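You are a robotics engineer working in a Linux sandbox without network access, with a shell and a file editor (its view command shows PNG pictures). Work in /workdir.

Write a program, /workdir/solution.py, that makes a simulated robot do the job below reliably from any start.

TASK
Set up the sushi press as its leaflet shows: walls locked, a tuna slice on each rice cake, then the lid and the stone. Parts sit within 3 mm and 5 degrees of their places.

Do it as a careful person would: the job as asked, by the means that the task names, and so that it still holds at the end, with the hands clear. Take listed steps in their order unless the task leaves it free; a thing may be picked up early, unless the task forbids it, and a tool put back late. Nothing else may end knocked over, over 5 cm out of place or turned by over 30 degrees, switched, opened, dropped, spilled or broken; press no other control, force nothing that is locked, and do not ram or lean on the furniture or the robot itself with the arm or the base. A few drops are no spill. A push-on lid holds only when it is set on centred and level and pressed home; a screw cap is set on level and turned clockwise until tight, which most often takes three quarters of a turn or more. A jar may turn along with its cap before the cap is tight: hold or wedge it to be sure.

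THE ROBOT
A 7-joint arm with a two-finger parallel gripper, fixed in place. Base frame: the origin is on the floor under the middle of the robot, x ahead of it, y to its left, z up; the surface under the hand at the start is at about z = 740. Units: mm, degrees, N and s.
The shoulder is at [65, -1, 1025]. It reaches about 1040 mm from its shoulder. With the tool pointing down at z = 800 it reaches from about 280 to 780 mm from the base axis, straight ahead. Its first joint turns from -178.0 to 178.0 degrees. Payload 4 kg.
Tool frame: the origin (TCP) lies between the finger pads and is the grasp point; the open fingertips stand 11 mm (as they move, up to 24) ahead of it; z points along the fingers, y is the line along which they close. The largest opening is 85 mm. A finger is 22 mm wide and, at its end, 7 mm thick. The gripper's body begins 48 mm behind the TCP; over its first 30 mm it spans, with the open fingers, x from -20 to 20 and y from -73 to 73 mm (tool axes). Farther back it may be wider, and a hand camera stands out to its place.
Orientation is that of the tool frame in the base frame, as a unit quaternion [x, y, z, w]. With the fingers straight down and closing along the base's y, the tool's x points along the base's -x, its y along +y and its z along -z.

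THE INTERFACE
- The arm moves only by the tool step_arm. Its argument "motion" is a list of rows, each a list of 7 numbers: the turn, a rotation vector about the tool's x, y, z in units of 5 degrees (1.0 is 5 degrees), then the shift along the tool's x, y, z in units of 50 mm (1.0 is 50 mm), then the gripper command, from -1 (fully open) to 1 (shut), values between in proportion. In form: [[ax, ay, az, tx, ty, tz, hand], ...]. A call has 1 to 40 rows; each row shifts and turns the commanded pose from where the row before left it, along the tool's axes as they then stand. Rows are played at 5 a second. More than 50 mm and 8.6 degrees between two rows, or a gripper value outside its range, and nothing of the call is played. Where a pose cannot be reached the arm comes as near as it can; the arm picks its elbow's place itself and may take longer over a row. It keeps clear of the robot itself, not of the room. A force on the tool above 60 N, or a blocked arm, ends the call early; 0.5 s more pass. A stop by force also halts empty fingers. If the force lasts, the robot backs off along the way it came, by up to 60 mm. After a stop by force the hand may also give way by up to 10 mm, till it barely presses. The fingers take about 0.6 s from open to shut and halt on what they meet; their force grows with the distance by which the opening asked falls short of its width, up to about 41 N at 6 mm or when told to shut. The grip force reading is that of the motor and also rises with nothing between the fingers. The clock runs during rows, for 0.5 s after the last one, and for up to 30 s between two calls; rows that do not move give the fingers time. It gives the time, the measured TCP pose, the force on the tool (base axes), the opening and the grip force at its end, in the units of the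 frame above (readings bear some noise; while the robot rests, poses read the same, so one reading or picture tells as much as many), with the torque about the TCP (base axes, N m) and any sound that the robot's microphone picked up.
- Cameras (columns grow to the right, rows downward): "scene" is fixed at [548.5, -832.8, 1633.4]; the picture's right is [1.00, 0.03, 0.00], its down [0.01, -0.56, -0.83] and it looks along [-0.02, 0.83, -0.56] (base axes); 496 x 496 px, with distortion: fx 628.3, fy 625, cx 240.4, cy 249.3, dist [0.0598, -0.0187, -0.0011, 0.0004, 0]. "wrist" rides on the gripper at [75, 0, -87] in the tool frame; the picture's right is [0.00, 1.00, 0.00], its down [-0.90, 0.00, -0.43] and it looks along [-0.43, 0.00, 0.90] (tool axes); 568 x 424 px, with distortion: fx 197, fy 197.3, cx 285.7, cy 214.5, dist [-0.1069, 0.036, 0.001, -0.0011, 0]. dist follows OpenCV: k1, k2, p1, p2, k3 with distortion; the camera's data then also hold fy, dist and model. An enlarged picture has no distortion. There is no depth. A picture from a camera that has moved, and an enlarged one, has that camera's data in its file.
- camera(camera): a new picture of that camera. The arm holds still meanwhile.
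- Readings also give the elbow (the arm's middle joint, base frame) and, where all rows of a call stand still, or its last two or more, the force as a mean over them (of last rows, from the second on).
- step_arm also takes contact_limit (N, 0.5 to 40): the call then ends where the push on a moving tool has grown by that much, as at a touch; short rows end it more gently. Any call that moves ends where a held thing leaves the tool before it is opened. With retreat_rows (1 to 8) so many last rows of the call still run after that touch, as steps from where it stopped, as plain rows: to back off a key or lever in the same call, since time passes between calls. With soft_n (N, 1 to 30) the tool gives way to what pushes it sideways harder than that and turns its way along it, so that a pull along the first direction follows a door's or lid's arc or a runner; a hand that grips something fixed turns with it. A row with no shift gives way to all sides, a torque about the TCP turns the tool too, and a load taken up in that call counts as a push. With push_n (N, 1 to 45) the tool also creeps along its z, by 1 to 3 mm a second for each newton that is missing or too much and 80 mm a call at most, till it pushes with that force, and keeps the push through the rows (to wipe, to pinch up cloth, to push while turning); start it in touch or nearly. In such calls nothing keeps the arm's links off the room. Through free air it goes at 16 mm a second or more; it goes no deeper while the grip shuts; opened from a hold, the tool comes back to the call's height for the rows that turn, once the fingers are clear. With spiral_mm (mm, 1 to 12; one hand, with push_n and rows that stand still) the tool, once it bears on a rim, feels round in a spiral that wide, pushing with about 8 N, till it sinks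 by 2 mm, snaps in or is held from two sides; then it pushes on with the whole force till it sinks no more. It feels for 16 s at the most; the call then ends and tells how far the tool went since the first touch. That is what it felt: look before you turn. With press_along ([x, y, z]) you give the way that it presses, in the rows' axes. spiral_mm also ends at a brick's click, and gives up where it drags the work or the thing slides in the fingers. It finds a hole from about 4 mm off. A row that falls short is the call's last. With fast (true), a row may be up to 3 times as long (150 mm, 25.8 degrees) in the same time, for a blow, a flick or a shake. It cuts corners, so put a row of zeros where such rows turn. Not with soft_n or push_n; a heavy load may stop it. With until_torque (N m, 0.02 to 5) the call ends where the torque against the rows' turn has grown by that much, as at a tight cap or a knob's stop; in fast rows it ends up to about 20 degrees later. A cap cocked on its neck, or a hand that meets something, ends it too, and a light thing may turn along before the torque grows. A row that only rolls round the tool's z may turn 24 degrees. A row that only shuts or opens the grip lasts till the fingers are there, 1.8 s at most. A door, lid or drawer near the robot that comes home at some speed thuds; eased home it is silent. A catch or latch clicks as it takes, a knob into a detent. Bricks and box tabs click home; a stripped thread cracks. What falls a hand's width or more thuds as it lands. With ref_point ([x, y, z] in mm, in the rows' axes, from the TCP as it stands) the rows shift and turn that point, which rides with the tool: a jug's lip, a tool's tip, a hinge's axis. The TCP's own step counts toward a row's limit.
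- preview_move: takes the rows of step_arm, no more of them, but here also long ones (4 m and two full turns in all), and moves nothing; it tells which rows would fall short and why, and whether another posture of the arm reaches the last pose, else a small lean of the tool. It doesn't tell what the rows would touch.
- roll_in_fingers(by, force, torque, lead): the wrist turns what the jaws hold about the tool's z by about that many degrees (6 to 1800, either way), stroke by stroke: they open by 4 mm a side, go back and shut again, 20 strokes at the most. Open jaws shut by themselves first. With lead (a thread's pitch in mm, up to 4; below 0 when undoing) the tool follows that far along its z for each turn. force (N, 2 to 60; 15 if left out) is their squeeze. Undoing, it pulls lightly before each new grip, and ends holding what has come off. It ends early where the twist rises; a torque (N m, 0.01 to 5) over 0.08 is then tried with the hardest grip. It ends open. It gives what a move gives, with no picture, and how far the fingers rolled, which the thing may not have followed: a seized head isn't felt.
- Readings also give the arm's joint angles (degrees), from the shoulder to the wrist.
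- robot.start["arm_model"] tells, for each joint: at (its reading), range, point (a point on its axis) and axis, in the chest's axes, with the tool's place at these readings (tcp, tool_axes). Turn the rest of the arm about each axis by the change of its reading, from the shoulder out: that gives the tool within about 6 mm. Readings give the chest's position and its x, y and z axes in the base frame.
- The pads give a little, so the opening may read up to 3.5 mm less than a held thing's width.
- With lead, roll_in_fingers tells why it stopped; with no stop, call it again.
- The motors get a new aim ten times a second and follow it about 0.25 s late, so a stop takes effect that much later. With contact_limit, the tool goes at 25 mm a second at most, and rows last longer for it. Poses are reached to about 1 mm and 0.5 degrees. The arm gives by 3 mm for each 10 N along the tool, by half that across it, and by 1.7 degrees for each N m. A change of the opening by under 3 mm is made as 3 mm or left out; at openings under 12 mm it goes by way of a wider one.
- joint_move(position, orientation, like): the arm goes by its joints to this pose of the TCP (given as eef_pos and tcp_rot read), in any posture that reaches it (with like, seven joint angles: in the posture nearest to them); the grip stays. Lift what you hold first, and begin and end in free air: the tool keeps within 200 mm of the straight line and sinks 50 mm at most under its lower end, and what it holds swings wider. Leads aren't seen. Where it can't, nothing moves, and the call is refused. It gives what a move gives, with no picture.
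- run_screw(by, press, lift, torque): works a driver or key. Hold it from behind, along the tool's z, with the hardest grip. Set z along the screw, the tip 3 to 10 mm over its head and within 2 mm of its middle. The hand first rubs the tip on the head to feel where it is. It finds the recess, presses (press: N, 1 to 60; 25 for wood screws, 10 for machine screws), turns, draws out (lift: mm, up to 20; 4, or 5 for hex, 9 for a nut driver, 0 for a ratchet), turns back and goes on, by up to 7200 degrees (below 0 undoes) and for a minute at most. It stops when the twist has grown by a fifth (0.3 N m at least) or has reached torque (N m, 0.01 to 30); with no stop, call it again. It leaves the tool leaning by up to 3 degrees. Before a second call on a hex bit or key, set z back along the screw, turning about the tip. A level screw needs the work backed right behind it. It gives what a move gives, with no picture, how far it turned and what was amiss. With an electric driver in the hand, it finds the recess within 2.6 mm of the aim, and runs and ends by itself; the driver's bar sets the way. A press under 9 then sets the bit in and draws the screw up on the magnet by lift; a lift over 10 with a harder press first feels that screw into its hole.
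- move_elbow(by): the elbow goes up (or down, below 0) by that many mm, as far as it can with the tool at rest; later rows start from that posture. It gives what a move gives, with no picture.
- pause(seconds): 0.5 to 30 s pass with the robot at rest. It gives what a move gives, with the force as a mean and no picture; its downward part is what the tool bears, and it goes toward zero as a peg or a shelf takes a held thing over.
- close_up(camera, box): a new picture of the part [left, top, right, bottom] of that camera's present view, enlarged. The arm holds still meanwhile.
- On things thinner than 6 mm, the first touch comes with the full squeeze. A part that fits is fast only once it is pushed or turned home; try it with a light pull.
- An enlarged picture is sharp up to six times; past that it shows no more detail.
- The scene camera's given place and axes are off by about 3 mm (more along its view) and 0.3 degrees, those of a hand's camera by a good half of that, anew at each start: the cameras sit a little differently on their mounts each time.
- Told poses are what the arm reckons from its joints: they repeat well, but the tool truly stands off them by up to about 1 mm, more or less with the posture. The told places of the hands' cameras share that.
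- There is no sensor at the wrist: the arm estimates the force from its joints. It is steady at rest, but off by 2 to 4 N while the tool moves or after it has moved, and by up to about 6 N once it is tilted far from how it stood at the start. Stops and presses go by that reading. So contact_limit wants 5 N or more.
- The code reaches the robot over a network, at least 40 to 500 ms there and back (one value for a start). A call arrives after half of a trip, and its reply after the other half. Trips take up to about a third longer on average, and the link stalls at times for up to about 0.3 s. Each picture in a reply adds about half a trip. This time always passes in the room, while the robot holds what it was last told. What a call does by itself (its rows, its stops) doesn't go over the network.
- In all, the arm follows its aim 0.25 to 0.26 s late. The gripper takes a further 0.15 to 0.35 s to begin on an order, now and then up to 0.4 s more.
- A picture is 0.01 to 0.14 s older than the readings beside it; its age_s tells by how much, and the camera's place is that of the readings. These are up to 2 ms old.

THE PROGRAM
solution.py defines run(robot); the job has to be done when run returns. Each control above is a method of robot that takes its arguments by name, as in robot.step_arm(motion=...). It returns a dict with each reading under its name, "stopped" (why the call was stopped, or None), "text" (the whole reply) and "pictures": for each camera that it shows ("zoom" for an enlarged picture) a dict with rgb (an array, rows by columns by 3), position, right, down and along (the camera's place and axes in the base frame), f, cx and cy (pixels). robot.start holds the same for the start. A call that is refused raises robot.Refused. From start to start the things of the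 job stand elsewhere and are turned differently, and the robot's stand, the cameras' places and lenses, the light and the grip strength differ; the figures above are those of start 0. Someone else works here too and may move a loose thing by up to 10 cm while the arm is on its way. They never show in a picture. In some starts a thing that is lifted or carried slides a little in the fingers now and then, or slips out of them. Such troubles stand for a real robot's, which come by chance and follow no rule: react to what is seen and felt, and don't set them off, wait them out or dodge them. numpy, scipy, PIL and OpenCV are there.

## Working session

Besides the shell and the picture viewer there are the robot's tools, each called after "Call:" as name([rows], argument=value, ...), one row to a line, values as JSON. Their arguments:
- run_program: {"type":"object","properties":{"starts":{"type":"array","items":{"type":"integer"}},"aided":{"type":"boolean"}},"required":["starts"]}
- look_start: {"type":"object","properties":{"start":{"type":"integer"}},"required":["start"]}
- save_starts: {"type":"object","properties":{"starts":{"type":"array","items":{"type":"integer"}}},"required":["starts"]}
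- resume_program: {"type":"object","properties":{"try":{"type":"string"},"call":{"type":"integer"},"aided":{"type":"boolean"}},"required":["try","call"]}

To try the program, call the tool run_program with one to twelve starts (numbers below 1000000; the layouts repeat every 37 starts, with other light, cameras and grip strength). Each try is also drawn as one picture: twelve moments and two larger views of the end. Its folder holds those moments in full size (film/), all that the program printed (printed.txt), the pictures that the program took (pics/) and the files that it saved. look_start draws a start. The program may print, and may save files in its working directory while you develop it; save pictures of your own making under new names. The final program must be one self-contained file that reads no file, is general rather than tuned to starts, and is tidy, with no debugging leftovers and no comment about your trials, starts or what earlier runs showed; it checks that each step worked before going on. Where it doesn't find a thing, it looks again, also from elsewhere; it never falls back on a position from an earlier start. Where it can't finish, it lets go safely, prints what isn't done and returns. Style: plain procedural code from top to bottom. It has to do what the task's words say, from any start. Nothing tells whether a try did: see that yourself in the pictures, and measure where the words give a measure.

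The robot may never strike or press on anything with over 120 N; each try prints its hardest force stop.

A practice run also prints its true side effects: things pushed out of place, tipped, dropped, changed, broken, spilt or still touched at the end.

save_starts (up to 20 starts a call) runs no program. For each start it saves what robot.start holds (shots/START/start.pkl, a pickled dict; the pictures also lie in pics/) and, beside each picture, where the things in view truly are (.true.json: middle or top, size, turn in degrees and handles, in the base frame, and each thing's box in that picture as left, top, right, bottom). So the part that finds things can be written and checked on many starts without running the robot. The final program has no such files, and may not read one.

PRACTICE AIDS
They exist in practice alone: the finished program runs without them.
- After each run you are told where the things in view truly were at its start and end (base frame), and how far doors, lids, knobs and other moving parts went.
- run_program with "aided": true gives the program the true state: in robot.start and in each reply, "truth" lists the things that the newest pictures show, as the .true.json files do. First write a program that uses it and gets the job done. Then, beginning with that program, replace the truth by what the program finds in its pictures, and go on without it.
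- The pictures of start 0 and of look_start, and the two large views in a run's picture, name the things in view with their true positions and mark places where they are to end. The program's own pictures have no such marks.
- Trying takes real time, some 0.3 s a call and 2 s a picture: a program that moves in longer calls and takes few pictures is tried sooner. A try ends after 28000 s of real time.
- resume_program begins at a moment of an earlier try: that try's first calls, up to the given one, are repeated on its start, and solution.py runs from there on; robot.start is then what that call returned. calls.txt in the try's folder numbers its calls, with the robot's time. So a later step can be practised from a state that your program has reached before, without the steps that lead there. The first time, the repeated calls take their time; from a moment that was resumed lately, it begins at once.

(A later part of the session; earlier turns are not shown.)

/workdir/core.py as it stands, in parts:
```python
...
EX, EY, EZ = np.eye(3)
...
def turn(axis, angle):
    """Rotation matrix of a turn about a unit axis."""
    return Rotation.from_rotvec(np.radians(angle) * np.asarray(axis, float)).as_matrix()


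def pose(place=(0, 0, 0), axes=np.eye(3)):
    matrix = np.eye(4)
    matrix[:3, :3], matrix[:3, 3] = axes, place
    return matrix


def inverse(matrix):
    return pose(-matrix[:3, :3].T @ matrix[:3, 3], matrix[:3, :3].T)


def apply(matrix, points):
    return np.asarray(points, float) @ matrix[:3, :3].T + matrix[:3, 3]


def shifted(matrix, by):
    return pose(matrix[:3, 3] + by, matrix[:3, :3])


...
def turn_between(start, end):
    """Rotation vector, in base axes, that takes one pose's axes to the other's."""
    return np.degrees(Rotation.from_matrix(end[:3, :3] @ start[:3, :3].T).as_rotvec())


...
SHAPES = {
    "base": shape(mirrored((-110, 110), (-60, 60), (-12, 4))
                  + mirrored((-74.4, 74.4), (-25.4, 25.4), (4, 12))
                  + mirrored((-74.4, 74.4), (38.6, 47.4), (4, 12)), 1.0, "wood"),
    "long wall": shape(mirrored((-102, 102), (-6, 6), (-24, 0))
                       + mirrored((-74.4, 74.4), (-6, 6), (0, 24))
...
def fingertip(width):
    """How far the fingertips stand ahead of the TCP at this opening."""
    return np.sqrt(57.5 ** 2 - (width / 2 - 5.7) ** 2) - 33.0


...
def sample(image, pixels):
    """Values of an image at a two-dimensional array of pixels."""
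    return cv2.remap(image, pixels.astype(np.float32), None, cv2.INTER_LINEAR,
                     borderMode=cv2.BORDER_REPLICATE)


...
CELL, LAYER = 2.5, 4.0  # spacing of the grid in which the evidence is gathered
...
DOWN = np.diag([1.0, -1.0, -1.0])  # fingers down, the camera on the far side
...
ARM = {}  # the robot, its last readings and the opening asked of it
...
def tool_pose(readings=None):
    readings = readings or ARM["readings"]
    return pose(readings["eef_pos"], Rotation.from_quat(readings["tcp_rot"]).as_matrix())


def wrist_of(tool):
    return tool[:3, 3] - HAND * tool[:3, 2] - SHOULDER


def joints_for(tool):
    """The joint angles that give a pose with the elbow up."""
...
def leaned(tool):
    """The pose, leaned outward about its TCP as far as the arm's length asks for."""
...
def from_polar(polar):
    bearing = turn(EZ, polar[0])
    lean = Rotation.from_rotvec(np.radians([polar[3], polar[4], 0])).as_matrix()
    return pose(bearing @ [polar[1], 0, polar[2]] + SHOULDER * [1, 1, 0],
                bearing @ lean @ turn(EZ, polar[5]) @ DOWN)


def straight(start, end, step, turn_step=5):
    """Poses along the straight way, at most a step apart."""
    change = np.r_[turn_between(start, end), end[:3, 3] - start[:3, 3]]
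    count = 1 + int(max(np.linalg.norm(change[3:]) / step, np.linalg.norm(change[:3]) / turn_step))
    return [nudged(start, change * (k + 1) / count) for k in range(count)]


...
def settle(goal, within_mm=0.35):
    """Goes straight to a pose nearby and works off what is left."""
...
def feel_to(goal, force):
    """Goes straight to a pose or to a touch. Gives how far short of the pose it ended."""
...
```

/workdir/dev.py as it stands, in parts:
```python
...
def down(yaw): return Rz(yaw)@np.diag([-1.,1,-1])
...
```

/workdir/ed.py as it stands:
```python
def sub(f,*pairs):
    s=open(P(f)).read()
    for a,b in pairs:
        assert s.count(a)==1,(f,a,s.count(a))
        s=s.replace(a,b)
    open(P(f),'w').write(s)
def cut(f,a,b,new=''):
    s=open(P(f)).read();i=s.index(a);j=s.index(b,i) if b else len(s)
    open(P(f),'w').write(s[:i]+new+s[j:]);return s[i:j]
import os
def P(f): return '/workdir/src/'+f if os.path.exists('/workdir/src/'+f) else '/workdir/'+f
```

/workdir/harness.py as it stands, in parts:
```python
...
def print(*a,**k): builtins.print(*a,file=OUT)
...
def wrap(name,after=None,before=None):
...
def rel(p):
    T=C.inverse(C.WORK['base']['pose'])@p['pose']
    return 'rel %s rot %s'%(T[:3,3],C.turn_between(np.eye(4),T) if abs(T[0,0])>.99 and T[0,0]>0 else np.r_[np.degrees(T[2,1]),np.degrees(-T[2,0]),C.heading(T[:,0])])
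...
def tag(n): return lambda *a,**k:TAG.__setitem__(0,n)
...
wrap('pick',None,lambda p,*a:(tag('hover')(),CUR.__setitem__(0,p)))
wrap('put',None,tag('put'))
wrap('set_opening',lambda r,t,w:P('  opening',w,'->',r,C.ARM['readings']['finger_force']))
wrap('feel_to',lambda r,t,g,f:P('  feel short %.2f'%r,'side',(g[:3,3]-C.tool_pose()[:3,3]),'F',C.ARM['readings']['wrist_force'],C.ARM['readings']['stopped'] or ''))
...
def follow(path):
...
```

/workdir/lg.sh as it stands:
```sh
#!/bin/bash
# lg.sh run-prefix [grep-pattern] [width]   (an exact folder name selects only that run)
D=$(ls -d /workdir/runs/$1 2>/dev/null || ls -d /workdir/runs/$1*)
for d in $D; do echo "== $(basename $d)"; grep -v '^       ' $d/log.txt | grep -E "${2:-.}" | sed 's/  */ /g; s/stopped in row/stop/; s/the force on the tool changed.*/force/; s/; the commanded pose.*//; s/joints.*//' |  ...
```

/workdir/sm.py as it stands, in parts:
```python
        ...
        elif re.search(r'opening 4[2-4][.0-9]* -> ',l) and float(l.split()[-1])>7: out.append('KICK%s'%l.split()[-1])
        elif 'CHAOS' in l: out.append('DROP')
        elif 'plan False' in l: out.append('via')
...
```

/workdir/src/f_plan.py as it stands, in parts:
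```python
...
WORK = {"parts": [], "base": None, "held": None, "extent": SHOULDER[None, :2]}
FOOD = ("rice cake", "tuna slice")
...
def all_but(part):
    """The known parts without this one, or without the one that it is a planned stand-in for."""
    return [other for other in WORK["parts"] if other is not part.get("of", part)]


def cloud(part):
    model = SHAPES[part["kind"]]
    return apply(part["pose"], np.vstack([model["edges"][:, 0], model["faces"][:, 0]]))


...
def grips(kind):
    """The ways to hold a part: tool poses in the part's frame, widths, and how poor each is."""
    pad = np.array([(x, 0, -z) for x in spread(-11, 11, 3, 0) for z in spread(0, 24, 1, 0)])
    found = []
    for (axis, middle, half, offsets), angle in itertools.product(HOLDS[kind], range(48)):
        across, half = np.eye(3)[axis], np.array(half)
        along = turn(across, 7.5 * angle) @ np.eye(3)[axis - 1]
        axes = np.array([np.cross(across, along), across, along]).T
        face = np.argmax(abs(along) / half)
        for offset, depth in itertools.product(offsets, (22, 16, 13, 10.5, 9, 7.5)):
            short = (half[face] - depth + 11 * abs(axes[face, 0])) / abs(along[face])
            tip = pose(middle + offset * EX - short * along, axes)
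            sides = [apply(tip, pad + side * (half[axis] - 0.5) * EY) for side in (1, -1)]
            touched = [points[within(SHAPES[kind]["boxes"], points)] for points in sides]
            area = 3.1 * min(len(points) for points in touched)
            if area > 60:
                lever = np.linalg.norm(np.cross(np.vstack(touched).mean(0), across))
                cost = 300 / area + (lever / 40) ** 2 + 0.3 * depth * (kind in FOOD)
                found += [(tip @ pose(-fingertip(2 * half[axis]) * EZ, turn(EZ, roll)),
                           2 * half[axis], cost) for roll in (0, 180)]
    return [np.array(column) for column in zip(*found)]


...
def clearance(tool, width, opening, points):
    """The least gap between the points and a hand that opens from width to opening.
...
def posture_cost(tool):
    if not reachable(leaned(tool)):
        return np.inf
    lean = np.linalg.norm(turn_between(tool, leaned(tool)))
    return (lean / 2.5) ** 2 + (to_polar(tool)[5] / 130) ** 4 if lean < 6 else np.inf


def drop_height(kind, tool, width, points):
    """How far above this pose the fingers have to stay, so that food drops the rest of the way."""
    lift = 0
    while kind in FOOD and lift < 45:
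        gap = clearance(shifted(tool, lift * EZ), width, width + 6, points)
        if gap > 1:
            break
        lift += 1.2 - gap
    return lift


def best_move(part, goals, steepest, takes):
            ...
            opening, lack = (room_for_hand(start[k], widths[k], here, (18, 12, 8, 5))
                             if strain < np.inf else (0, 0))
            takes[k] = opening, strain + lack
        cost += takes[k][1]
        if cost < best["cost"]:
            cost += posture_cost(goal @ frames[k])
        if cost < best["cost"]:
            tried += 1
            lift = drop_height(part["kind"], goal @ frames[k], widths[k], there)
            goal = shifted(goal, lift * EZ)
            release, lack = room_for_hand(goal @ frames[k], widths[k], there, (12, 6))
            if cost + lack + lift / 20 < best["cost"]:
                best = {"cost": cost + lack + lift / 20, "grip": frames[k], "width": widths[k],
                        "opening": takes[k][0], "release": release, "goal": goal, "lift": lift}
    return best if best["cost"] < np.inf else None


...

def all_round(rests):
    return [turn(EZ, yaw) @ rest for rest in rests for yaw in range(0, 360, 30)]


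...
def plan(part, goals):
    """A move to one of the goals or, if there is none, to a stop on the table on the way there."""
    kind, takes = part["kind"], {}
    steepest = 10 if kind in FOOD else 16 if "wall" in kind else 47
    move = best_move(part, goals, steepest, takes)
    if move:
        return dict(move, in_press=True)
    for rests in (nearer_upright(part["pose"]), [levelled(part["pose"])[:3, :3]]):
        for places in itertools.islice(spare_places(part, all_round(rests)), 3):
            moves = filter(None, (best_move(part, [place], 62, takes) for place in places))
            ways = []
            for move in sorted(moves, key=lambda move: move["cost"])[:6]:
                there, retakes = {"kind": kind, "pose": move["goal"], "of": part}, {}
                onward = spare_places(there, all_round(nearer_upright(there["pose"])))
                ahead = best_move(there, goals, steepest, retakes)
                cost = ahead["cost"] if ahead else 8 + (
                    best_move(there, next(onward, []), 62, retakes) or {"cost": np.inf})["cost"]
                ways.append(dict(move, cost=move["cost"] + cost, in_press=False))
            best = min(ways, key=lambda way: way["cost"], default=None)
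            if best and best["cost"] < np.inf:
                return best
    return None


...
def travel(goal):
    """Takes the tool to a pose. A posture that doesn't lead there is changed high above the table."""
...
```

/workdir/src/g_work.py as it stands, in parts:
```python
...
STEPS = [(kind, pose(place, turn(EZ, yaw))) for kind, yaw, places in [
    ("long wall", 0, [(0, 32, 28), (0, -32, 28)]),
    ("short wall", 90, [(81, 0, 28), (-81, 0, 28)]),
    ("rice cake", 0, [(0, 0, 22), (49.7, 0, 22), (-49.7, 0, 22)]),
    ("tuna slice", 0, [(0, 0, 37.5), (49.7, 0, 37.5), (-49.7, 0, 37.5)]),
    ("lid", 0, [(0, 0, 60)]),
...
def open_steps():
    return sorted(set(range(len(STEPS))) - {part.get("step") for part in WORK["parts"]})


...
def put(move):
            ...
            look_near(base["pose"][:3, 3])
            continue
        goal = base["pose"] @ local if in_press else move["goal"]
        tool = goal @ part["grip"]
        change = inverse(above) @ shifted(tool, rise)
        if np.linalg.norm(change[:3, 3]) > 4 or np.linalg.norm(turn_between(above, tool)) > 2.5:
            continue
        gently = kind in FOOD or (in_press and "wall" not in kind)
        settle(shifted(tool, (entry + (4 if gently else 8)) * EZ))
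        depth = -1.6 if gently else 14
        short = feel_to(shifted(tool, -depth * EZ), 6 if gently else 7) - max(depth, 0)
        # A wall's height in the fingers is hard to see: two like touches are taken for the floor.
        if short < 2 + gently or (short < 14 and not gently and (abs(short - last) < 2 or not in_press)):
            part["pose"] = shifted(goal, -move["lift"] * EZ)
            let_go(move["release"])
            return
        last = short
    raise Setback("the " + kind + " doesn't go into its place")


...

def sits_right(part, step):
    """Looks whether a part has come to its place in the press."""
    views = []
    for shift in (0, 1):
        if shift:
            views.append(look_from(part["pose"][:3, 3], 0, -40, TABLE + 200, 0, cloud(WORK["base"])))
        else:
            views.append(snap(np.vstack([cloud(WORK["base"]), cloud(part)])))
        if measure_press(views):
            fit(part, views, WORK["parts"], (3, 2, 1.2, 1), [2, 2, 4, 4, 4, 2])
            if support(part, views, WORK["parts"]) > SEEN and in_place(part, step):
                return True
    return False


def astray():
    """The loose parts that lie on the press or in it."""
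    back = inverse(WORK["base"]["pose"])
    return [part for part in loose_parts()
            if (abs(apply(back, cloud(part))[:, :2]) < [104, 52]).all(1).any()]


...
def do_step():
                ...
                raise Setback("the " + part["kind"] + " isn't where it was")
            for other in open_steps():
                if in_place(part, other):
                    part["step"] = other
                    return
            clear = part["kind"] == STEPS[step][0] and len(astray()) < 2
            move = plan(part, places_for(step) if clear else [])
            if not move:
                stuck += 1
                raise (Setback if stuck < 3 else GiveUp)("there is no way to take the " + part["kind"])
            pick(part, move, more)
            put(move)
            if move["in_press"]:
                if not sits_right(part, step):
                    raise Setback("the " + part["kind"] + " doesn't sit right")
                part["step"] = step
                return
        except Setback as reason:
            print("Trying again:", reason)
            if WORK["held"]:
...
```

```bash
cd /workdir && python3 - <<'E'
from ed import *
sub('f_plan.py',
("0.3 * depth * (kind in FOOD)","0.3 * max(depth - 13, 0) * (kind in FOOD)"),
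('''def drop_height(kind, tool, width, points):
    """How far above this pose the fingers have to stay, so that food drops the rest of the way."""
    lift = 0
    while kind in FOOD and lift < 45:
        gap = clearance(shifted(tool, lift * EZ), width, width + 6, points)
''','''def needed_lift(tool, width, opening, points):
    """How far above this pose the hand has to stay to be clear of the points."""
    lift = 0
    while lift < 45:
        gap = clearance(shifted(tool, lift * EZ), width, opening, points)
'''),
('''            lift = drop_height(part["kind"], goal @ frames[k], widths[k], there)
''','''            lift = 0
            if part["kind"] in FOOD:  # where the fingers have no room, food drops the last bit
                lift = needed_lift(goal @ frames[k], widths[k], widths[k] + 6, there)
'''),
('''def all_round(rests):''','''def fall_risk(kind, place):
    """What it costs that a part on its end would not land on the bare table if it fell over."""
    reach = 2 * SHAPES[kind]["half"][0] * (abs(place[2, 0]) > 0.7)
    line = place[:2, 3] + np.linspace(-reach, reach, 21)[:, None] * place[:2, 1]
    bare = sample(WORK["bare"].astype(np.float32), (line[None] - WORK["spots"][0, 0]) / CELL)
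    return 15 * (1 - bare.mean())


def all_round(rests):'''),
('''            ways = []
''','''            moves = [dict(move, cost=move["cost"] + fall_risk(kind, move["goal"])) for move in moves]
            ways = []
'''))
sub('g_work.py',
('''(49.7, 0, 22), (-49.7, 0, 22)''','''(50.5, 0, 22), (-50.5, 0, 22)'''),
('''(49.7, 0, 37.5), (-49.7, 0, 37.5)''','''(50.3, 0, 37.5), (-50.3, 0, 37.5)'''),
('''        settle(shifted(tool, (entry + (4 if gently else 8)) * EZ))
''','''        # Food for an end of the press enters nearer to the middle and then goes up to the wall.
        inward = -0.05 * local[0, 3] * base["pose"][:3, 0] * (in_press and kind in FOOD)
        settle(shifted(tool, inward + (entry + (4 if gently else 8)) * EZ))
'''),
("feel_to(shifted(tool, -depth * EZ), 6","feel_to(shifted(tool, inward - depth * EZ), 6"),
('''            part["pose"] = shifted(goal, -move["lift"] * EZ)
''','''            if in_press and kind in FOOD:
                settle(shifted(tool, (tool_pose()[2, 3] - tool[2, 3]) * EZ), 0.5)
            part["pose"] = shifted(goal, -move["lift"] * EZ)
'''),
('''def sits_right(part, step):''','''def nudge(part):
    """Shoves food along the press to the nearest free place with shut fingers, and pats it down."""
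    frame, half = WORK["base"]["pose"], SHAPES[part["kind"]]["half"]
    points = apply(inverse(frame), cloud(part))
    x, _, z = min((STEPS[step][1][:3, 3] for step in open_steps() if STEPS[step][0] == part["kind"]),
                  key=lambda place: abs(place[0] - points[:, 0].mean()))
    way, low = np.sign(x - 0.9 * points[:, 0].mean()), points[:, 2].min() + 3
    axes = min((turn(EZ, yaw) @ DOWN for yaw in (0, 180)),
               key=lambda axes: posture_cost(frame @ pose((x, 0, 50), axes)))
    behind, home, on_top = (frame @ pose((along, 0, height + fingertip(0)), axes) for along, height in (
        (way * ((way * points[:, 0]).min() - 14), low), (x - way * (half[0] + 10.5), low),
        (x - 9 * way, z + half[2] + 0.5)))
    others = np.vstack([cloud(other) for other in all_but(part)])
    lift = max(needed_lift(tool, 0, 0, others) for tool in (behind, home)) * EZ
    ARM["opening"] = 0.0
    for stroke in ([shifted(behind, lift), shifted(home, lift)], [on_top]):
        travel(shifted(stroke[0], 45 * EZ))
        settle(shifted(stroke[0], 45 * EZ))
        for goal in stroke:
            feel_to(goal, 5)
        follow(straight(tool_pose(), shifted(tool_pose(), 45 * EZ - 2 * way * frame[:3, 0]), 12))


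def sits_right(part, step):'''),
('''                stuck += 1
                raise (Setback if stuck < 3 else GiveUp)''','''                stuck += 1
                if part["kind"] in FOOD and any(part is other for other in astray()):
                    nudge(part)
                raise (Setback if stuck < 4 else GiveUp)'''))
sub('harness.py',("wrap('put',None,tag('put'))","wrap('put',None,tag('put'))\nwrap('nudge',None,lambda p:P('NUDGE',rel(p)))"))
sub('sm.py',("        elif 'CHAOS' in l","        elif 'NUDGE' in l: out.append('NUDGE')\n        elif 'CHAOS' in l"))
E
./build.sh && cp solution_harness.py solution.py && echo ok; cat t7.py | head -30
```

```text
ok
"""plan all steps offline on the saved surveys"""
from tools import *
import time,copy
S=[int(a) for a in sys.argv[1:]] or [0,2,3,7,8,9,11,19,22,23,31,34]
for s in S:
    f=f'/tmp/work{s}.pkl'
    if not os.path.exists(f):
        V=loadviews(f'runs/008_start{s}/views.pkl')[2:];it=iter(V)
        C.WORK.update(parts=[],base=None,held=None,extent=SHOULDER[None,:2]);C.look_from=lambda *a:next(it)
        b=[t for t in truth(s) if t['kind']=='base'][0];C.survey(b['pose'][:3,3])
        C.WORK['base']=[p for p in C.WORK['parts'] if p['kind']=='base'][0]
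        C.WORK['base']['pose']=on_table(C.WORK['base'])['pose']
        for p in C.WORK['parts']:
            L=levelled(p['pose'])
            if np.linalg.norm(turn_between(L,p['pose']))<(10 if p['kind'] in FOOD else 4): p['pose']=L
            if p['kind'] in FOOD: p['pose'][2,3]=744+SHAPES[p['kind']]['half'][2]
        pickle.dump(C.WORK,open(f,'wb'))
    C.WORK.update(pickle.load(open(f,'rb')));print('== start',s)
    for step in range(12):
        for k in range(5):
            p=next_part(step);t=time.process_time();m=plan(p,places_for(step));t=time.process_time()-t
            if not m or not m['in_press'] or m['cost']>(9 if p['kind'] in FOOD else 5) or t>1.5 or k:
                print('  ',step,p['kind'],'up',p['pose'][2,:3].round(1),'cpu %.1f'%t,m and 'cost %.1f w %g o %g r %g lift %.0f %s > %s'%(m['cost'],m['width'],m['opening'],m['release'],m['lift'],to_polar(p['pose']@m['grip']).round().astype(int),to_polar(m['goal']@m['grip']).round().astype(int)))
            if not m: p['pose']=places_for(step)[0];break
            p['pose']=shifted(m['goal'],-m['lift']*EZ)
            if m['in_press']: break
        p['step']=step
```

Call:
run_program(starts=[23,19,4,5,6,8], aided=true)

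```text
start 23: the program ran to its end; ended at 1064 s after 925 calls; force stops 1, the hardest at 76 N; side effects: none; picture: runs/027_start23/film.png
truly, at the start (base frame, mm): press base middle [624.0, 277.0, 752.0], turned 180.0 degrees; long press wall middle [528.0, 582.0, 746.0], turned -46.0 degrees; short press wall middle [360.0, 521.0, 772.0], turned -42.0 degrees; long press wall middle [435.0, 514.0, 772.0], turned -42.0 degrees; short press wall middle [450.0, 441.0, 772.0], turned -42.0 degrees; rice cake middle [674.0, 35.0, 754.0], turned -43.0 degrees; tuna slice middle [733.0, -20.0, 749.0], turned -43.0 degrees; rice cake middle [723.0, 88.0, 754.0], turned -43.0 degrees; tuna slice middle [782.0, 33.0, 749.0], turned -43.0 degrees; rice cake middle [772.0, 140.0, 754.0], turned -43.0 degrees; tuna slice middle [831.0, 86.0, 749.0], turned -43.0 degrees; press lid middle [257.0, 471.0, 765.0], turned 77.0 degrees; press stone middle [409.0, 332.0, 770.0], turned -64.0 degrees; draining board middle [398.0, 473.0, 747.0], turned -42.0 degrees; grinder nut middle [190.0, 699.0, 893.0], turned -45.0 degrees
truly, at the end (base frame, mm): press base middle [625.0, 277.0, 752.0], turned 180.0 degrees; long press wall middle [624.0, 245.0, 780.0], turned 180.0 degrees; short press wall middle [543.0, 278.0, 780.0], turned -90.0 degrees; long press wall middle [625.0, 310.0, 780.0], turned 180.0 degrees; short press wall middle [706.0, 277.0, 780.0], turned -90.0 degrees; rice cake middle [573.0, 278.0, 774.0], turned -91.0 degrees; tuna slice middle [573.0, 278.0, 789.0], turned -1.0 degrees; tuna slice middle [625.0, 276.0, 789.0], turned 90.0 degrees; press lid middle [625.0, 279.0, 812.0], turned 180.0 degrees; press stone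 middle [625.0, 278.0, 833.0], turned -180.0 degrees; draining board middle [398.0, 473.0, 747.0], turned -42.0 degrees; sushi plate middle [753.0, 61.0, 744.0], turned -43.0 degrees
[118] Trying again: stopped in row 5: the held thing left the tool; the commanded pose is now th
[174] The arm keeps its posture: it found no way there; nothing moved
[185] Trying again: the fingers met something beside the long wall
[254] The arm keeps its posture: it found no way there; nothing moved
[266] Trying again: the fingers met something beside the long wall
[333] The arm keeps its posture: it found no way there; nothing moved
[344] Trying again: the fingers didn't close on the long wall
[414] The arm keeps its posture: it found no way there; nothing moved
[419] Trying again: stopped in row 8: the force on the tool passed its limit at 76 N (the readin
[478] The arm keeps its posture: it found no way there; nothing moved
[489] Trying again: the fingers met something beside the long wall
[555] The arm keeps its posture: it found no way there; nothing moved
[566] Trying again: the fingers met something beside the long wall
[622] The arm keeps its posture: it found no way there; nothing moved
[890] Trying again: the tuna slice isn't where it was

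start 19: the program ran to its end; ended at 474 s after 401 calls; force stops 0; side effects: none; picture: runs/027_start19/film.png
truly, at the start (base frame, mm): press base middle [596.0, 149.0, 752.0], turned -163.0 degrees; long press wall middle [478.0, 419.0, 772.0], turned -56.0 degrees; short press wall middle [370.0, 419.0, 772.0], turned -56.0 degrees; long press wall middle [440.0, 394.0, 772.0], turned -56.0 degrees; short press wall middle [437.0, 319.0, 772.0], turned -56.0 degrees; rice cake middle [645.0, -48.0, 754.0], turned -42.0 degrees; tuna slice middle [705.0, -102.0, 749.0], turned -42.0 degrees; rice cake middle [693.0, 5.0, 754.0], turned -42.0 degrees; tuna slice middle [753.0, -48.0, 749.0], turned -42.0 degrees; rice cake middle [741.0, 59.0, 754.0], turned -42.0 degrees; tuna slice middle [801.0, 5.0, 749.0], turned -42.0 degrees; press lid middle [207.0, 366.0, 761.0], turned -95.0 degrees; press stone middle [368.0, 210.0, 770.0], turned -166.0 degrees; draining board middle [395.0, 363.0, 747.0], turned -56.0 degrees
truly, at the end (base frame, mm): press base middle [596.0, 150.0, 752.0], turned -163.0 degrees; long press wall middle [606.0, 119.0, 780.0], turned -162.0 degrees; short press wall middle [519.0, 125.0, 780.0], turned 108.0 degrees; long press wall middle [586.0, 180.0, 780.0], turned -162.0 degrees; short press wall middle [674.0, 174.0, 780.0], turned 108.0 degrees; press lid middle [597.0, 149.0, 812.0], turned -162.0 degrees; press stone middle [597.0, 151.0, 833.0], turned -163.0 degrees; draining board middle [395.0, 363.0, 747.0], turned -56.0 degrees; sushi plate middle [723.0, -22.0, 744.0], turned -42.0 degrees

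start 4: the program ran to its end; ended at 551 s after 439 calls; force stops 0; side effects: none; picture: runs/027_start4/film.png
truly, at the start (base frame, mm): press base middle [543.0, 200.0, 752.0], turned 72.0 degrees; long press wall middle [433.0, 476.0, 772.0], turned -48.0 degrees; short press wall middle [296.0, 327.0, 772.0], turned -165.0 degrees; long press wall middle [400.0, 446.0, 772.0], turned -48.0 degrees; short press wall middle [406.0, 372.0, 772.0], turned -48.0 degrees; rice cake middle [642.0, 20.0, 754.0], turned -46.0 degrees; tuna slice middle [697.0, -38.0, 749.0], turned -46.0 degrees; rice cake middle [694.0, 70.0, 754.0], turned -46.0 degrees; tuna slice middle [749.0, 12.0, 749.0], turned -46.0 degrees; rice cake middle [746.0, 120.0, 754.0], turned -46.0 degrees; tuna slice middle [801.0, 62.0, 749.0], turned -46.0 degrees; press lid middle [223.0, 463.0, 764.0], turned 138.0 degrees; press stone middle [384.0, 257.0, 768.0], turned 133.0 degrees; draining board middle [359.0, 409.0, 747.0], turned -48.0 degrees
truly, at the end (base frame, mm): press base middle [542.0, 200.0, 752.0], turned 72.0 degrees; long press wall middle [573.0, 190.0, 780.0], turned -108.0 degrees; short press wall middle [517.0, 123.0, 780.0], turned 162.0 degrees; long press wall middle [513.0, 210.0, 780.0], turned -108.0 degrees; short press wall middle [568.0, 277.0, 780.0], turned -18.0 degrees; press lid middle [542.0, 200.0, 812.0], turned 72.0 degrees; press stone middle [543.0, 200.0, 833.0], turned -109.0 degrees; draining board middle [359.0, 410.0, 747.0], turned -48.0 degrees; sushi plate middle [721.0, 41.0, 744.0], turned -46.0 degrees
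[278] Trying again: stopped in row 1: the held thing left the tool; the commanded pose is now th

start 5: the program ran to its end; ended at 518 s after 470 calls; force stops 0; side effects: none; picture: runs/027_start5/film.png
truly, at the start (base frame, mm): press base middle [540.0, 361.0, 752.0], turned 4.0 degrees; long press wall middle [350.0, 660.0, 772.0], turned -31.0 degrees; short press wall middle [253.0, 614.0, 772.0], turned -31.0 degrees; long press wall middle [327.0, 621.0, 772.0], turned -31.0 degrees; short press wall middle [355.0, 552.0, 772.0], turned -31.0 degrees; rice cake middle [587.0, 154.0, 754.0], turned -47.0 degrees; tuna slice middle [641.0, 95.0, 749.0], turned -47.0 degrees; rice cake middle [640.0, 202.0, 754.0], turned -47.0 degrees; tuna slice middle [694.0, 143.0, 749.0], turned -47.0 degrees; rice cake middle [693.0, 251.0, 754.0], turned -47.0 degrees; tuna slice middle [747.0, 192.0, 749.0], turned -47.0 degrees; press lid middle [178.0, 576.0, 765.0], turned -37.0 degrees; press stone middle [368.0, 457.0, 770.0], turned -40.0 degrees; grinder nut middle [83.0, 805.0, 893.0], turned -45.0 degrees; draining board middle [299.0, 574.0, 747.0], turned -31.0 degrees; grinder head middle [83.0, 805.0, 865.0], turned -45.0 degrees
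truly, at the end (base frame, mm): press base middle [541.0, 362.0, 752.0], turned 4.0 degrees; long press wall middle [543.0, 330.0, 780.0], turned -176.0 degrees; short press wall middle [460.0, 357.0, 780.0], turned -86.0 degrees; long press wall middle [538.0, 394.0, 780.0], turned -176.0 degrees; short press wall middle [622.0, 368.0, 780.0], turned -86.0 degrees; rice cake middle [491.0, 358.0, 774.0], turned -86.0 degrees; press lid middle [541.0, 362.0, 812.0], turned 4.0 degrees; press stone middle [542.0, 362.0, 833.0], turned 4.0 degrees; sushi plate middle [667.0, 173.0, 744.0], turned -47.0 degrees; draining board middle [299.0, 574.0, 747.0], turned -31.0 degrees
[248] Trying again: stopped in row 1: the held thing left the tool; the commanded pose is now th
[288] Trying again: stopped in row 1: the held thing left the tool; the commanded pose is now th

start 6: the program ran to its end; ended at 783 s after 495 calls; force stops 0; side effects: none; picture: runs/027_start6/film.png
truly, at the start (base frame, mm): press base middle [518.0, 319.0, 752.0], turned -129.0 degrees; long press wall middle [383.0, 515.0, 772.0], turned -46.0 degrees; short press wall middle [277.0, 496.0, 772.0], turned -46.0 degrees; long press wall middle [351.0, 484.0, 772.0], turned -46.0 degrees; short press wall middle [360.0, 410.0, 772.0], turned -46.0 degrees; rice cake middle [616.0, 52.0, 754.0], turned -30.0 degrees; tuna slice middle [685.0, 13.0, 749.0], turned -30.0 degrees; rice cake middle [651.0, 115.0, 754.0], turned -30.0 degrees; tuna slice middle [721.0, 75.0, 749.0], turned -30.0 degrees; rice cake middle [687.0, 178.0, 754.0], turned -30.0 degrees; tuna slice middle [756.0, 138.0, 749.0], turned -30.0 degrees; press lid middle [155.0, 479.0, 764.0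], turned 144.0 degrees; press stone middle [311.0, 299.0, 770.0], turned -63.0 degrees; grinder nut middle [83.0, 663.0, 893.0], turned -45.0 degrees; draining board middle [311.0, 446.0, 747.0], turned -46.0 degrees; grinder head middle [83.0, 663.0, 865.0], turned -45.0 degrees
truly, at the end (base frame, mm): press base middle [518.0, 318.0, 752.0], turned -129.0 degrees; long press wall middle [543.0, 297.0, 780.0], turned -129.0 degrees; short press wall middle [467.0, 254.0, 780.0], turned 141.0 degrees; long press wall middle [493.0, 338.0, 780.0], turned -129.0 degrees; short press wall middle [569.0, 380.0, 780.0], turned 141.0 degrees; press lid middle [518.0, 318.0, 812.0], turned 51.0 degrees; press stone middle [519.0, 320.0, 833.0], turned -129.0 degrees; draining board middle [312.0, 446.0, 747.0], turned -46.0 degrees; sushi plate middle [686.0, 95.0, 744.0], turned -30.0 degrees
[330] Trying again: stopped in row 1: the held thing left the tool; the commanded pose is now th
[378] Trying again: the rice cake isn't where it was
[474] Trying again: stopped in row 1: the held thing left the tool; the commanded pose is now th

start 8: the program ran to its end; ended at 545 s after 403 calls; force stops 0; side effects: none; picture: runs/027_start8/film.png
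truly, at the start (base frame, mm): press base middle [460.0, 248.0, 752.0], turned -119.0 degrees; long press wall middle [383.0, 535.0, 772.0], turned -38.0 degrees; short press wall middle [228.0, 546.0, 770.0], turned -18.0 degrees; long press wall middle [356.0, 499.0, 772.0], turned -38.0 degrees; short press wall middle [375.0, 427.0, 772.0], turned -38.0 degrees; rice cake middle [572.0, 59.0, 754.0], turned -45.0 degrees; tuna slice middle [628.0, 2.0, 749.0], turned -45.0 degrees; rice cake middle [623.0, 110.0, 754.0], turned -45.0 degrees; tuna slice middle [680.0, 53.0, 749.0], turned -45.0 degrees; rice cake middle [675.0, 160.0, 754.0], turned -45.0 degrees; tuna slice middle [731.0, 104.0, 749.0], turned -45.0 degrees; press lid middle [186.0, 398.0, 765.0], turned 125.0 degrees; press stone middle [346.0, 348.0, 770.0], turned 52.0 degrees; draining board middle [322.0, 456.0, 747.0], turned -38.0 degrees; grinder head middle [83.0, 663.0, 865.0], turned -45.0 degrees; grinder barrel middle [83.0, 663.0, 806.0], turned -45.0 degrees
truly, at the end (base frame, mm): press base middle [459.0, 248.0, 752.0], turned -119.0 degrees; long press wall middle [487.0, 232.0, 780.0], turned -119.0 degrees; short press wall middle [420.0, 177.0, 780.0], turned -29.0 degrees; long press wall middle [431.0, 263.0, 780.0], turned -119.0 degrees; short press wall middle [498.0, 319.0, 780.0], turned -29.0 degrees; press lid middle [458.0, 248.0, 812.0], turned 61.0 degrees; press stone middle [460.0, 248.0, 833.0], turned 61.0 degrees; draining board middle [322.0, 456.0, 747.0], turned -38.0 degrees; sushi plate middle [652.0, 81.0, 744.0], turned -45.0 degrees
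```

```bash
cd /workdir && python3 sm.py 027; for s in 4 5 6; do N=400 ./lg.sh 027_start$s . 150 | grep -B6 -A1 "left the tool" | grep -v "press True\|^Trying"; done | cut -c1-130 | head -50
```

```text
027_start19 0:0.8/0 1:0.8/0 2:1.4/0 3:0.5/0 4:0.4/0 5:0.7/0 6:1.0/0 7:0.3/0 8:1.4/1 9:0.7/0 10:0.7/1 11:0.5/0  real 348 s cpu 34 s, pictures 81
027_start23 0:0.3/0 via <row 5: held thing left tool> via via <The arm keeps its posture: it found no way> J <fingers met something beside long wall> J via via <The arm keeps its posture: it found no way> J <fingers met something beside long wall> J via via <The arm keeps its posture: it found no way> J <fingers didn't close on long wall> J via via <The arm keeps its posture: it found no way> J <row 8: force on tool passed its limit at 7> J via via <The arm keeps its posture: it found no way> J <fingers met something beside long wall> J via via <The arm keeps its posture: it found no way> J <fingers met something beside long wall> J via via <The arm keeps its posture: it found no way> J J J 1:0.4/0 2:0.7/0 3:1.0/0 4:1.9/0 KICK9.9 KICK9.2 5:0.6/0 6:1.1/0 <tuna slice isn't where it was> 7:1.0/0 8:0.9/0 9:2.0/0 10:1.7/1 11:0.7/0  real 744 s cpu 106 s, pictures 187
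027_start4 0:0.5/0 1:0.1/0 2:0.3/0 3:0.8/0 4:0.4/0 KICK16.3 <row 1: held thing left tool> 5:0.9/0 6:2.2/0 7:0.5/0 8:0.6/0 9:2.2/0 10:0.6/1 11:0.7/0  real 382 s cpu 38 s, pictures 90
027_start5 0:0.1/0 1:0.5/0 2:0.9/0 3:0.5/0 4:0.7/0 <row 1: held thing left tool> <row 1: held thing left tool> 5:0.2/0 6:0.9/0 7:0.7/0 8:0.6/1 9:0.5/0 10:0.6/1 11:1.2/0  real 380 s cpu 39 s, pictures 96
027_start6 0:0.6/0 1:0.4/0 2:0.3/0 3:0.7/0 <row 1: held thing left tool> <rice cake isn't where it was> 5:0.3/0 <row 1: held thing left tool> 6:0.8/0 7:1.0/1 8:0.8/0 9:0.7/0 10:0.8/0 11:1.6/0  real 507 s cpu 43 s, pictures 102
027_start8 0:0.3/0 1:0.7/0 2:1.3/0 3:1.8/0 4:1.7/0 5:1.1/0 6:1.4/0 7:1.3/0 8:0.8/1 9:0.5/0 10:1.4/1 11:0.8/0  real 377 s cpu 33 s, pictures 80
[ 263.8] opening 48.6 -> 48.8 0.0
[ 265.1] opening 44.4 -> 42.9 16.3
[ 270.1] opening 55.0 -> 55.0 0.0
[ 271.5] opening 48.6 -> 48.8 0.0
[ 273.0] opening 44.4 -> 43.7 4.7
[ 276.7] GRIP rice 44.4 45.2 1.2
[ 277.5] STOP stop 1: the held thing left the tool
[ 277.5] in hand True s0.73 TRUE-fit [-0.3 0.1 -0.6] yaw -46 tilt 0 slid(tool) [ 0.7 -0.06 0.69] [-0.26 0.14 -0.34] w 44.9 f 1.4 
[ 233.9] plan True cpu 1.5 cost 4.5 width 47 open 65 release 59 lift 34.3 grip [-0. 0. 18.68] from [ 22. 681. 774. -0. -0. 21.] to
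[ 241.9] feel short 0.16 side [ 0.5 0.51 -0.15] F [0.4, 0.0, 1.3] 
[ 241.9] hover [693.4 250.82 755.17] yaw 42.54 tilt 0.00 s0.89 TRUE-fit [-0.4 0.2 -1.2] yaw -47 tilt 0 
[ 243.1] opening 48.6 -> 48.6 0.2
[ 244.1] opening 44.4 -> 45.1 0.8
[ 247.3] GRIP rice 44.4 44.8 0.7
[ 248.0] STOP stop 1: the held thing left the tool
[ 248.0] in hand True s0.62 TRUE-fit [ 0.4 0.2 -1.5] yaw -48 tilt 0 slid(tool) [-0.28 0.05 0.32] [0.17 0.39 0.32] w 44.8 f 1.2 
--
[ 271.1] plan True cpu 1.4 cost 4.5 width 47 open 65 release 59 lift 34.3 grip [-0. 0. 18.68] from [ 27. 463. 769. -0. -0. -15.] t
[ 281.8] feel short -0.75 side [-0.1 0.36 0.74] F [0.0, 0.7, 0.5] 
[ 281.8] hover [473.1 208.96 750.76] yaw 12.34 tilt 0.00 s0.91 TRUE-fit [-0.1 0. -0.8] yaw -78 tilt 0 
[ 283.0] opening 48.2 -> 48.6 0.1
[ 284.0] opening 44.0 -> 43.8 5.6
[ 287.2] GRIP rice 44.0 44.8 1.0
[ 287.9] STOP stop 1: the held thing left the tool
[ 287.9] in hand True s0.73 TRUE-fit [ 1. 0.7 -0.5] yaw -78 tilt 0 slid(tool) [ 0.01 -0.01 0.25] [-0.06 0.32 -0.07] w 44.8 f 1.2 
[ 305.7] GRIP rice 44.4 44.8 1.1
[ 313.2] in hand True s0.78 TRUE-fit [ 0.7 0.3 -0.8] yaw -129 tilt 1 slid(tool) [ 0.69 -0.02 8.78] [-0.07 0.09 -0.05] w 44.8 f 1.1
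[ 316.1] in hand True s0.78 TRUE-fit [ 0.1 0.7 -0.9] yaw -129 tilt 1 slid(tool) [-0.07 -0.02 0.05] [-0.04 0.05 -0.16] w 44.8 f 1.4
[ 325.7] feel short 0.26 side [ 0.01 -0.76 -0.26] F [0.6, 0.5, -0.7] 
[ 329.9] STOP stop 1: the held thing left the tool
[ 329.9] in hand True s0.83 TRUE-fit [-0.5 0.9 -1.5] yaw -130 tilt 0 slid(tool) [ 1. -0. 0.88] [-0.21 0.27 0.23] w 44.4 f 0.5 
--
[ 454.3] plan True cpu 1.6 cost 4.5 width 47 open 65 release 59 lift 34.4 grip [ 0. 0. 18.68] from [ 5. 558. 773. -0. -0. -35.] to
[ 464.7] feel short 0.10 side [-0.52 0.11 -0.11] F [1.2, -0.7, 0.6] 
[ 464.7] hover [614.98 52.21 754.42] yaw 60.49 tilt 0.00 s0.92 TRUE-fit [ 1. -0.2 -0.4] yaw -30 tilt 0 
[ 466.4] opening 48.6 -> 48.6 0.0
[ 468.3] opening 44.4 -> 45.1 0.6
[ 472.8] GRIP rice 44.4 45.1 0.7
[ 473.9] STOP stop 1: the held thing left the tool
[ 473.9] in hand True s0.84 TRUE-fit [ 0.7 -0.1 -0.5] yaw -30 tilt 0 slid(tool) [ 0.12 -0.01 -0.34] [-0.05 0.09 -0.06] w 45.1 f 0.
```

```bash
cd /workdir && grep -v '^       ' runs/027_start23/log.txt | sed 's/  */ /g; s/stopped in row/stop/; s/; the commanded pose.*//' | awk '{t=$0; gsub(/[\[\]]/," ",t); split(t,a," "); if (a[1]+0>0) T=a[1]+0; if (T>100 && T<270) print}' | grep -v "press True\|missing" | cut -c1-190
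```

```text
[ 100.5] SITS 0 long wall True rel [-0.2 32.07 27.84] rot [0.02 0.2 0. ] s0.96 TRUE-fit [-0.1 -0.7 0.2] yaw 180 tilt 0
[ 104.5] inspect long wall True [527.87 582.38 746.02] yaw 134.18 tilt 90.00 s0.86
[ 104.5] plan False cpu 0.8 cost 48.3 width 48 open 53 release 60 lift 0.0 grip [-12.2 21.13 0. ] from [ 50. 746. 767. 30. -3. -96.] to [ 16. 518. 854. -58. -14. -76.]
[ 113.1] feel short -0.53 side [ 0.4 -0.56 0.23] F [-0.9, -0.3, -1.1] 
[ 113.1] hover [527.98 582.01 746.12] yaw 134.17 tilt 89.99 s0.97 TRUE-fit [ 0. -0. -0.1] yaw -46 tilt 90 joints [ 38. 83. -2. 14. -30. 84. -79.]
[ 114.8] opening 0 -> 48.4 21.4
[ 117.7] STOP stop 5: the held thing left the tool
Trying again: stop 5: the held thing left the tool
[ 118.9] opening 14.0 -> 14.0 0.0
[ 129.6] look_near [536.57 566.81 835.37] cpu 3
[ 135.3] inspect long wall True [530.84 579.84 746.14] yaw 126.37 tilt 90.00 s0.86
[ 135.3] plan False cpu 0.8 cost 34.7 width 48 open 60 release 60 lift 0.0 grip [27.22 19.26 0. ] from [ 53. 754. 765. 36. -11. -107.] to [ 16. 518. 815. -51. -13. -76.]
[ 146.9] feel short -0.23 side [ 0.55 -0.57 -0.3 ] F [-1.2, -1.1, -0.2] 
[ 146.9] hover [531.37 579.73 746.4 ] yaw 126.34 tilt 89.99 s0.96 TRUE-fit [-0.4 0.3 -0.4] yaw -54 tilt 90 joints [ 38. 82. -5. 22. -34. 77. -84.]
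[ 148.6] opening 0 -> 47.9 21.8
[ 156.0] in hand True s0.92 TRUE-fit [ 0.2 -0.4 -0.2] yaw 35 tilt 90 slid(tool) [-0.04 -0.1 0.06] [-0.02 0.1 -0.04] w 47.9 f 21.2 joints [ 69. 61. 45. 93. 17. 48. -112.]
[ 160.7] feel short 14.15 side [ 0.34 0.52 -14.15] F [-2.9, 1.2, -0.2] stop 4: the force on the tool changed by as much as was asked
[ 161.8] opening 60 -> 59.9 0.0
[ 172.3] inspect long wall True [567.76 125. 843.03] yaw -137.89 tilt 90.01 s0.96
[ 172.3] plan False cpu 0.1 cost 14.5 width 12 open 30 release 24 lift 0.0 grip [ 0.82 0. 23.78] from [ 15. 546. 842. -8. 29. 15.] to [ 14. 524. 788. -14. -58. -14.]
[ 172.3] falls short [ 15. 568. 881. -8. 29. 15.]
[ 174.3] from [ -0. 27. -10. 54. 4. 99. -3.]
The arm keeps its posture: it found no way there; nothing moved
[ 174.3] BYJOINTS [ 15. 520. 1141. -7. 15. 14.] [ -0. 27. -10. 54. 4. 99. -3.] None
[ 184.1] feel short 4.05 side [-1.56 -0.26 -3.82] F [-2.4, 0.6, 1.4] stop 9: the force on the tool changed by as much as was asked
Trying again: the fingers met something beside the long wall
[ 185.4] falls short [ 3. 413. 995. 0. -0. 0.]
[ 186.4] from [ 19. 71. 4. 20. 3. 117. 14.]
[ 189.6] BYJOINTS [ 3. 430. 1139. 0. -0. 0.] [ 4. 16. 2. 71. -0. 93. 1.] None
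[ 196.5] look_near [567.85 125.05 843.01] cpu 6
[ 210.0] look_near [624.35 278.02 751.69] cpu 4
[ 217.9] inspect long wall True [643.55 57.17 768.01] yaw 139.19 tilt 90.41 s0.96
[ 217.9] plan False cpu 1.0 cost 29.3 width 48 open 66 release 60 lift 0.0 grip [-6.99 6.99 0. ] from [ 5. 590. 776. 24. 23. -46.] to [ 15. 521. 849. -43. -12. -75.]
[ 226.0] feel short -0.29 side [ 0.5 -0.33 -0.04] F [-1.1, -0.9, -1.0] 
[ 226.0] hover [644.08 56.46 767.78] yaw 139.23 tilt 90.40 s0.95 TRUE-fit [-0.1 0.5 -0.8] yaw -41 tilt 90 joints [ -5. 79. -1. 24. -18. 104. -37.]
[ 227.9] opening 0 -> 47.9 21.9
[ 234.5] in hand True s0.89 TRUE-fit [ 0.6 -0.3 -1.2] yaw 43 tilt 90 slid(tool) [0.06 0.02 0.01] [0.02 0.22 0.01] w 47.9 f 21.7 joints [ 57. 48. 30. 94. 30. 51. -116.]
[ 238.4] feel short 15.07 side [ 0.11 0.1 -15.07] F [-3.0, 0.3, -0.3] stop 4: the force on the tool changed by as much as was asked
[ 239.6] opening 60 -> 59.9 0.0
[ 251.6] inspect long wall True [568.12 125.04 842.87] yaw 151.51 tilt 90.01 s0.97
[ 251.6] plan False cpu 0.1 cost 14.5 width 12 open 30 release 24 lift 0.0 grip [ 0.82 0. 23.78] from [ 15. 546. 842. -8. 29. 15.] to [ 14. 524. 788. -14. -58. -14.]
[ 251.6] falls short [ 15. 568. 881. -8. 29. 15.]
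[ 254.4] from [ 7. 27. 4. 54. -2. 99. 2.]
The arm keeps its posture: it found no way there; nothing moved
[ 254.4] BYJOINTS [ 15. 520. 1141. -7. 15. 14.] [ 7. 27. 4. 54. -2. 99. 2.] None
[ 264.0] feel short 5.26 side [-2.41 -1.41 -4.47] F [-2.8, -0.8, -0.8] stop 9: the force on the tool changed by as much as was asked
Trying again: the fingers met something beside the long wall
[ 265.5] falls short [ 3. 413. 995. 0. -0. -0.]
[ 266.4] from [ 20. 70. 16. 21. -7. 117. 16.]
[ 269.5] BYJOINTS [ 3. 430. 1139. 0. -0. 0.] [ 3. 16. 0. 70. 0. 94. 0.] None
```

```bash
cd /workdir && export OMP_NUM_THREADS=1 && python3 - <<'E'
import pickle,numpy as np,glob,re
from core import *
np.set_printoptions(suppress=True,precision=1,linewidth=200)
S=pickle.load(open('shots/23/start.pkl','rb'))
print([j['range'] for j in (S['arm_model']['joints'] if isinstance(S['arm_model'],dict) else S['arm_model'])])
for p in ([15,546,842,-8,29,15],[15,568,881,-8,29,15],[15,543,856,-25,28,42],[17,530,850,-43,13,73],[0,537,857,31,20,-57],[14,524,788,-14,-58,-14],[16,518,815,-51,-13,-76]):
    T=from_polar(p);L=leaned(T);H=T@pose(-45*EZ)
    print(p,'span %.0f lean %.1f'%(np.linalg.norm(wrist_of(T)),np.linalg.norm(turn_between(T,L))),joints_for(L),'hover lean %.1f'%np.linalg.norm(turn_between(H,leaned(H))),joints_for(leaned(H)))
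# model against the readings
for f in glob.glob('runs/027_start*/log.pkl')[:0]: pass
E
grep -v '^       ' runs/027_start23/log.txt | sed 's/  */ /g; s/stopped in row/stop/; s/; the commanded pose.*//' | grep -A4 -B3 "at 76 N" | cut -c1-260 | head -12; awk '$2>172 && $2<186' runs/027_start23/calls.txt | tr '\n' ';'
```

```text
[ 414.2] from [ 7. 27. 4. 54. -2. 99. 1.]
The arm keeps its posture: it found no way there; nothing moved
[ 414.2] BYJOINTS [ 15. 520. 1141. -7. 15. 14.] [ 7. 27. 4. 54. -2. 99. 1.] None
[ 418.8] STOP stop 8: the force on the tool passed its limit at 76 N (the readings are from after the stop)
Trying again: stop 8: the force on the tool passed its limit at 76 N (the readings are from after the stop)
[ 418.8] falls short [ 3. 414. 995. 0. -0. 0.]
[ 420.3] from [ 19. 64. 2. 19. 8. 117. 13.]
[ 423.4] BYJOINTS [ 3. 430. 1139. 0. -0. 0.] [ 4. 16. 2. 71. -1. 93. 1.] None
[ 430.5] press True [624.52 277.74 751.7 ] yaw 0.22 tilt 0.00 s0.98
147 172.3 s step_arm;148 172.4 s close_up;149 173.0 s preview_move;150 174.3 s step_arm;151 176.5 s step_arm;152 176.6 s close_up;153 179.0 s step_arm;154 179.7 s step_arm;155 180.7 s step_arm;156 181.4 s step_arm;157 184.1 s step_arm;158 185.4 s step_arm;159 185.5 s preview_move;Traceback (most recent call last):
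  File "<stdin>", line 5, in <module>
KeyError: 'joints'
```

```bash
cd /workdir && export OMP_NUM_THREADS=1 && python3 - <<'E'
import pickle,numpy as np,glob,re
from core import *
np.set_printoptions(suppress=True,precision=1,linewidth=200)
S=pickle.load(open('shots/23/start.pkl','rb'))
print(re.findall(r"'range': \[.*?\]",str(S['arm_model'])))
for p in ([15,546,842,-8,29,15],[15,543,856,-25,28,42],[17,530,850,-43,13,73],[0,537,857,31,20,-57],[14,524,788,-14,-58,-14],[16,518,815,-51,-13,-76]):
    T=from_polar(p);L=leaned(T);H=T@pose(-45*EZ)
    print(p,'span %.0f lean %.1f'%(np.linalg.norm(wrist_of(T)),np.linalg.norm(turn_between(T,L))),joints_for(L),'hover lean %.1f'%np.linalg.norm(turn_between(H,leaned(H))),joints_for(leaned(H)))
A=from_polar([15,520,1141,-7,15,14]);print(np.linalg.norm(wrist_of(A)),joints_for(A))
E
```

```text
["'range': [[-175.0, 175.0]"]
[15, 546, 842, -8, 29, 15] span 702 lean 0.0 [ 18.4  68.2   0.   35.    6.2 106.3  11.8] hover lean 0.3 [ 18.8  73.4   0.   15.8   6.7 119.9  13.1]
[15, 543, 856, -25, 28, 42] span 699 lean 0.0 [ 25.4  68.3   0.   36.4  19.4 107.7  32.1] hover lean 0.0 [ 26.5  73.9   0.   16.9  21.  121.   36.2]
[17, 530, 850, -43, 13, 73] span 631 lean 0.0 [36.4 59.7  0.  62.6 34.7 88.5 42.8] hover lean 0.0 [38.7 60.   0.  55.4 33.7 95.4 45.1]
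[0, 537, 857, 31, 20, -57] span 661 lean 0.0 [-13.8  61.    0.   52.4 -24.5  94.8 -39.1] hover lean 0.0 [-15.3  62.3   0.   42.5 -24.3 103.2 -41.3]
[14, 524, 788, -14, -58, -14] span 283 lean 0.0 [ 27.3  58.2   0.  137.7 -24.  -74.   -7.8] hover lean 0.0 [ 31.6  55.8   0.  144.7 -27.2 -77.7 -11.1]
[16, 518, 815, -51, -13, -76] span 516 lean 0.0 [  43.5   55.     0.    92.1   58.    65.8 -144.8] hover lean 0.0 [  47.3   52.6    0.    90.1   54.    70.  -142.2]
729.0919673228933 [ 18.6  49.1   0.   14.9   8.  131.1  14.9]
```

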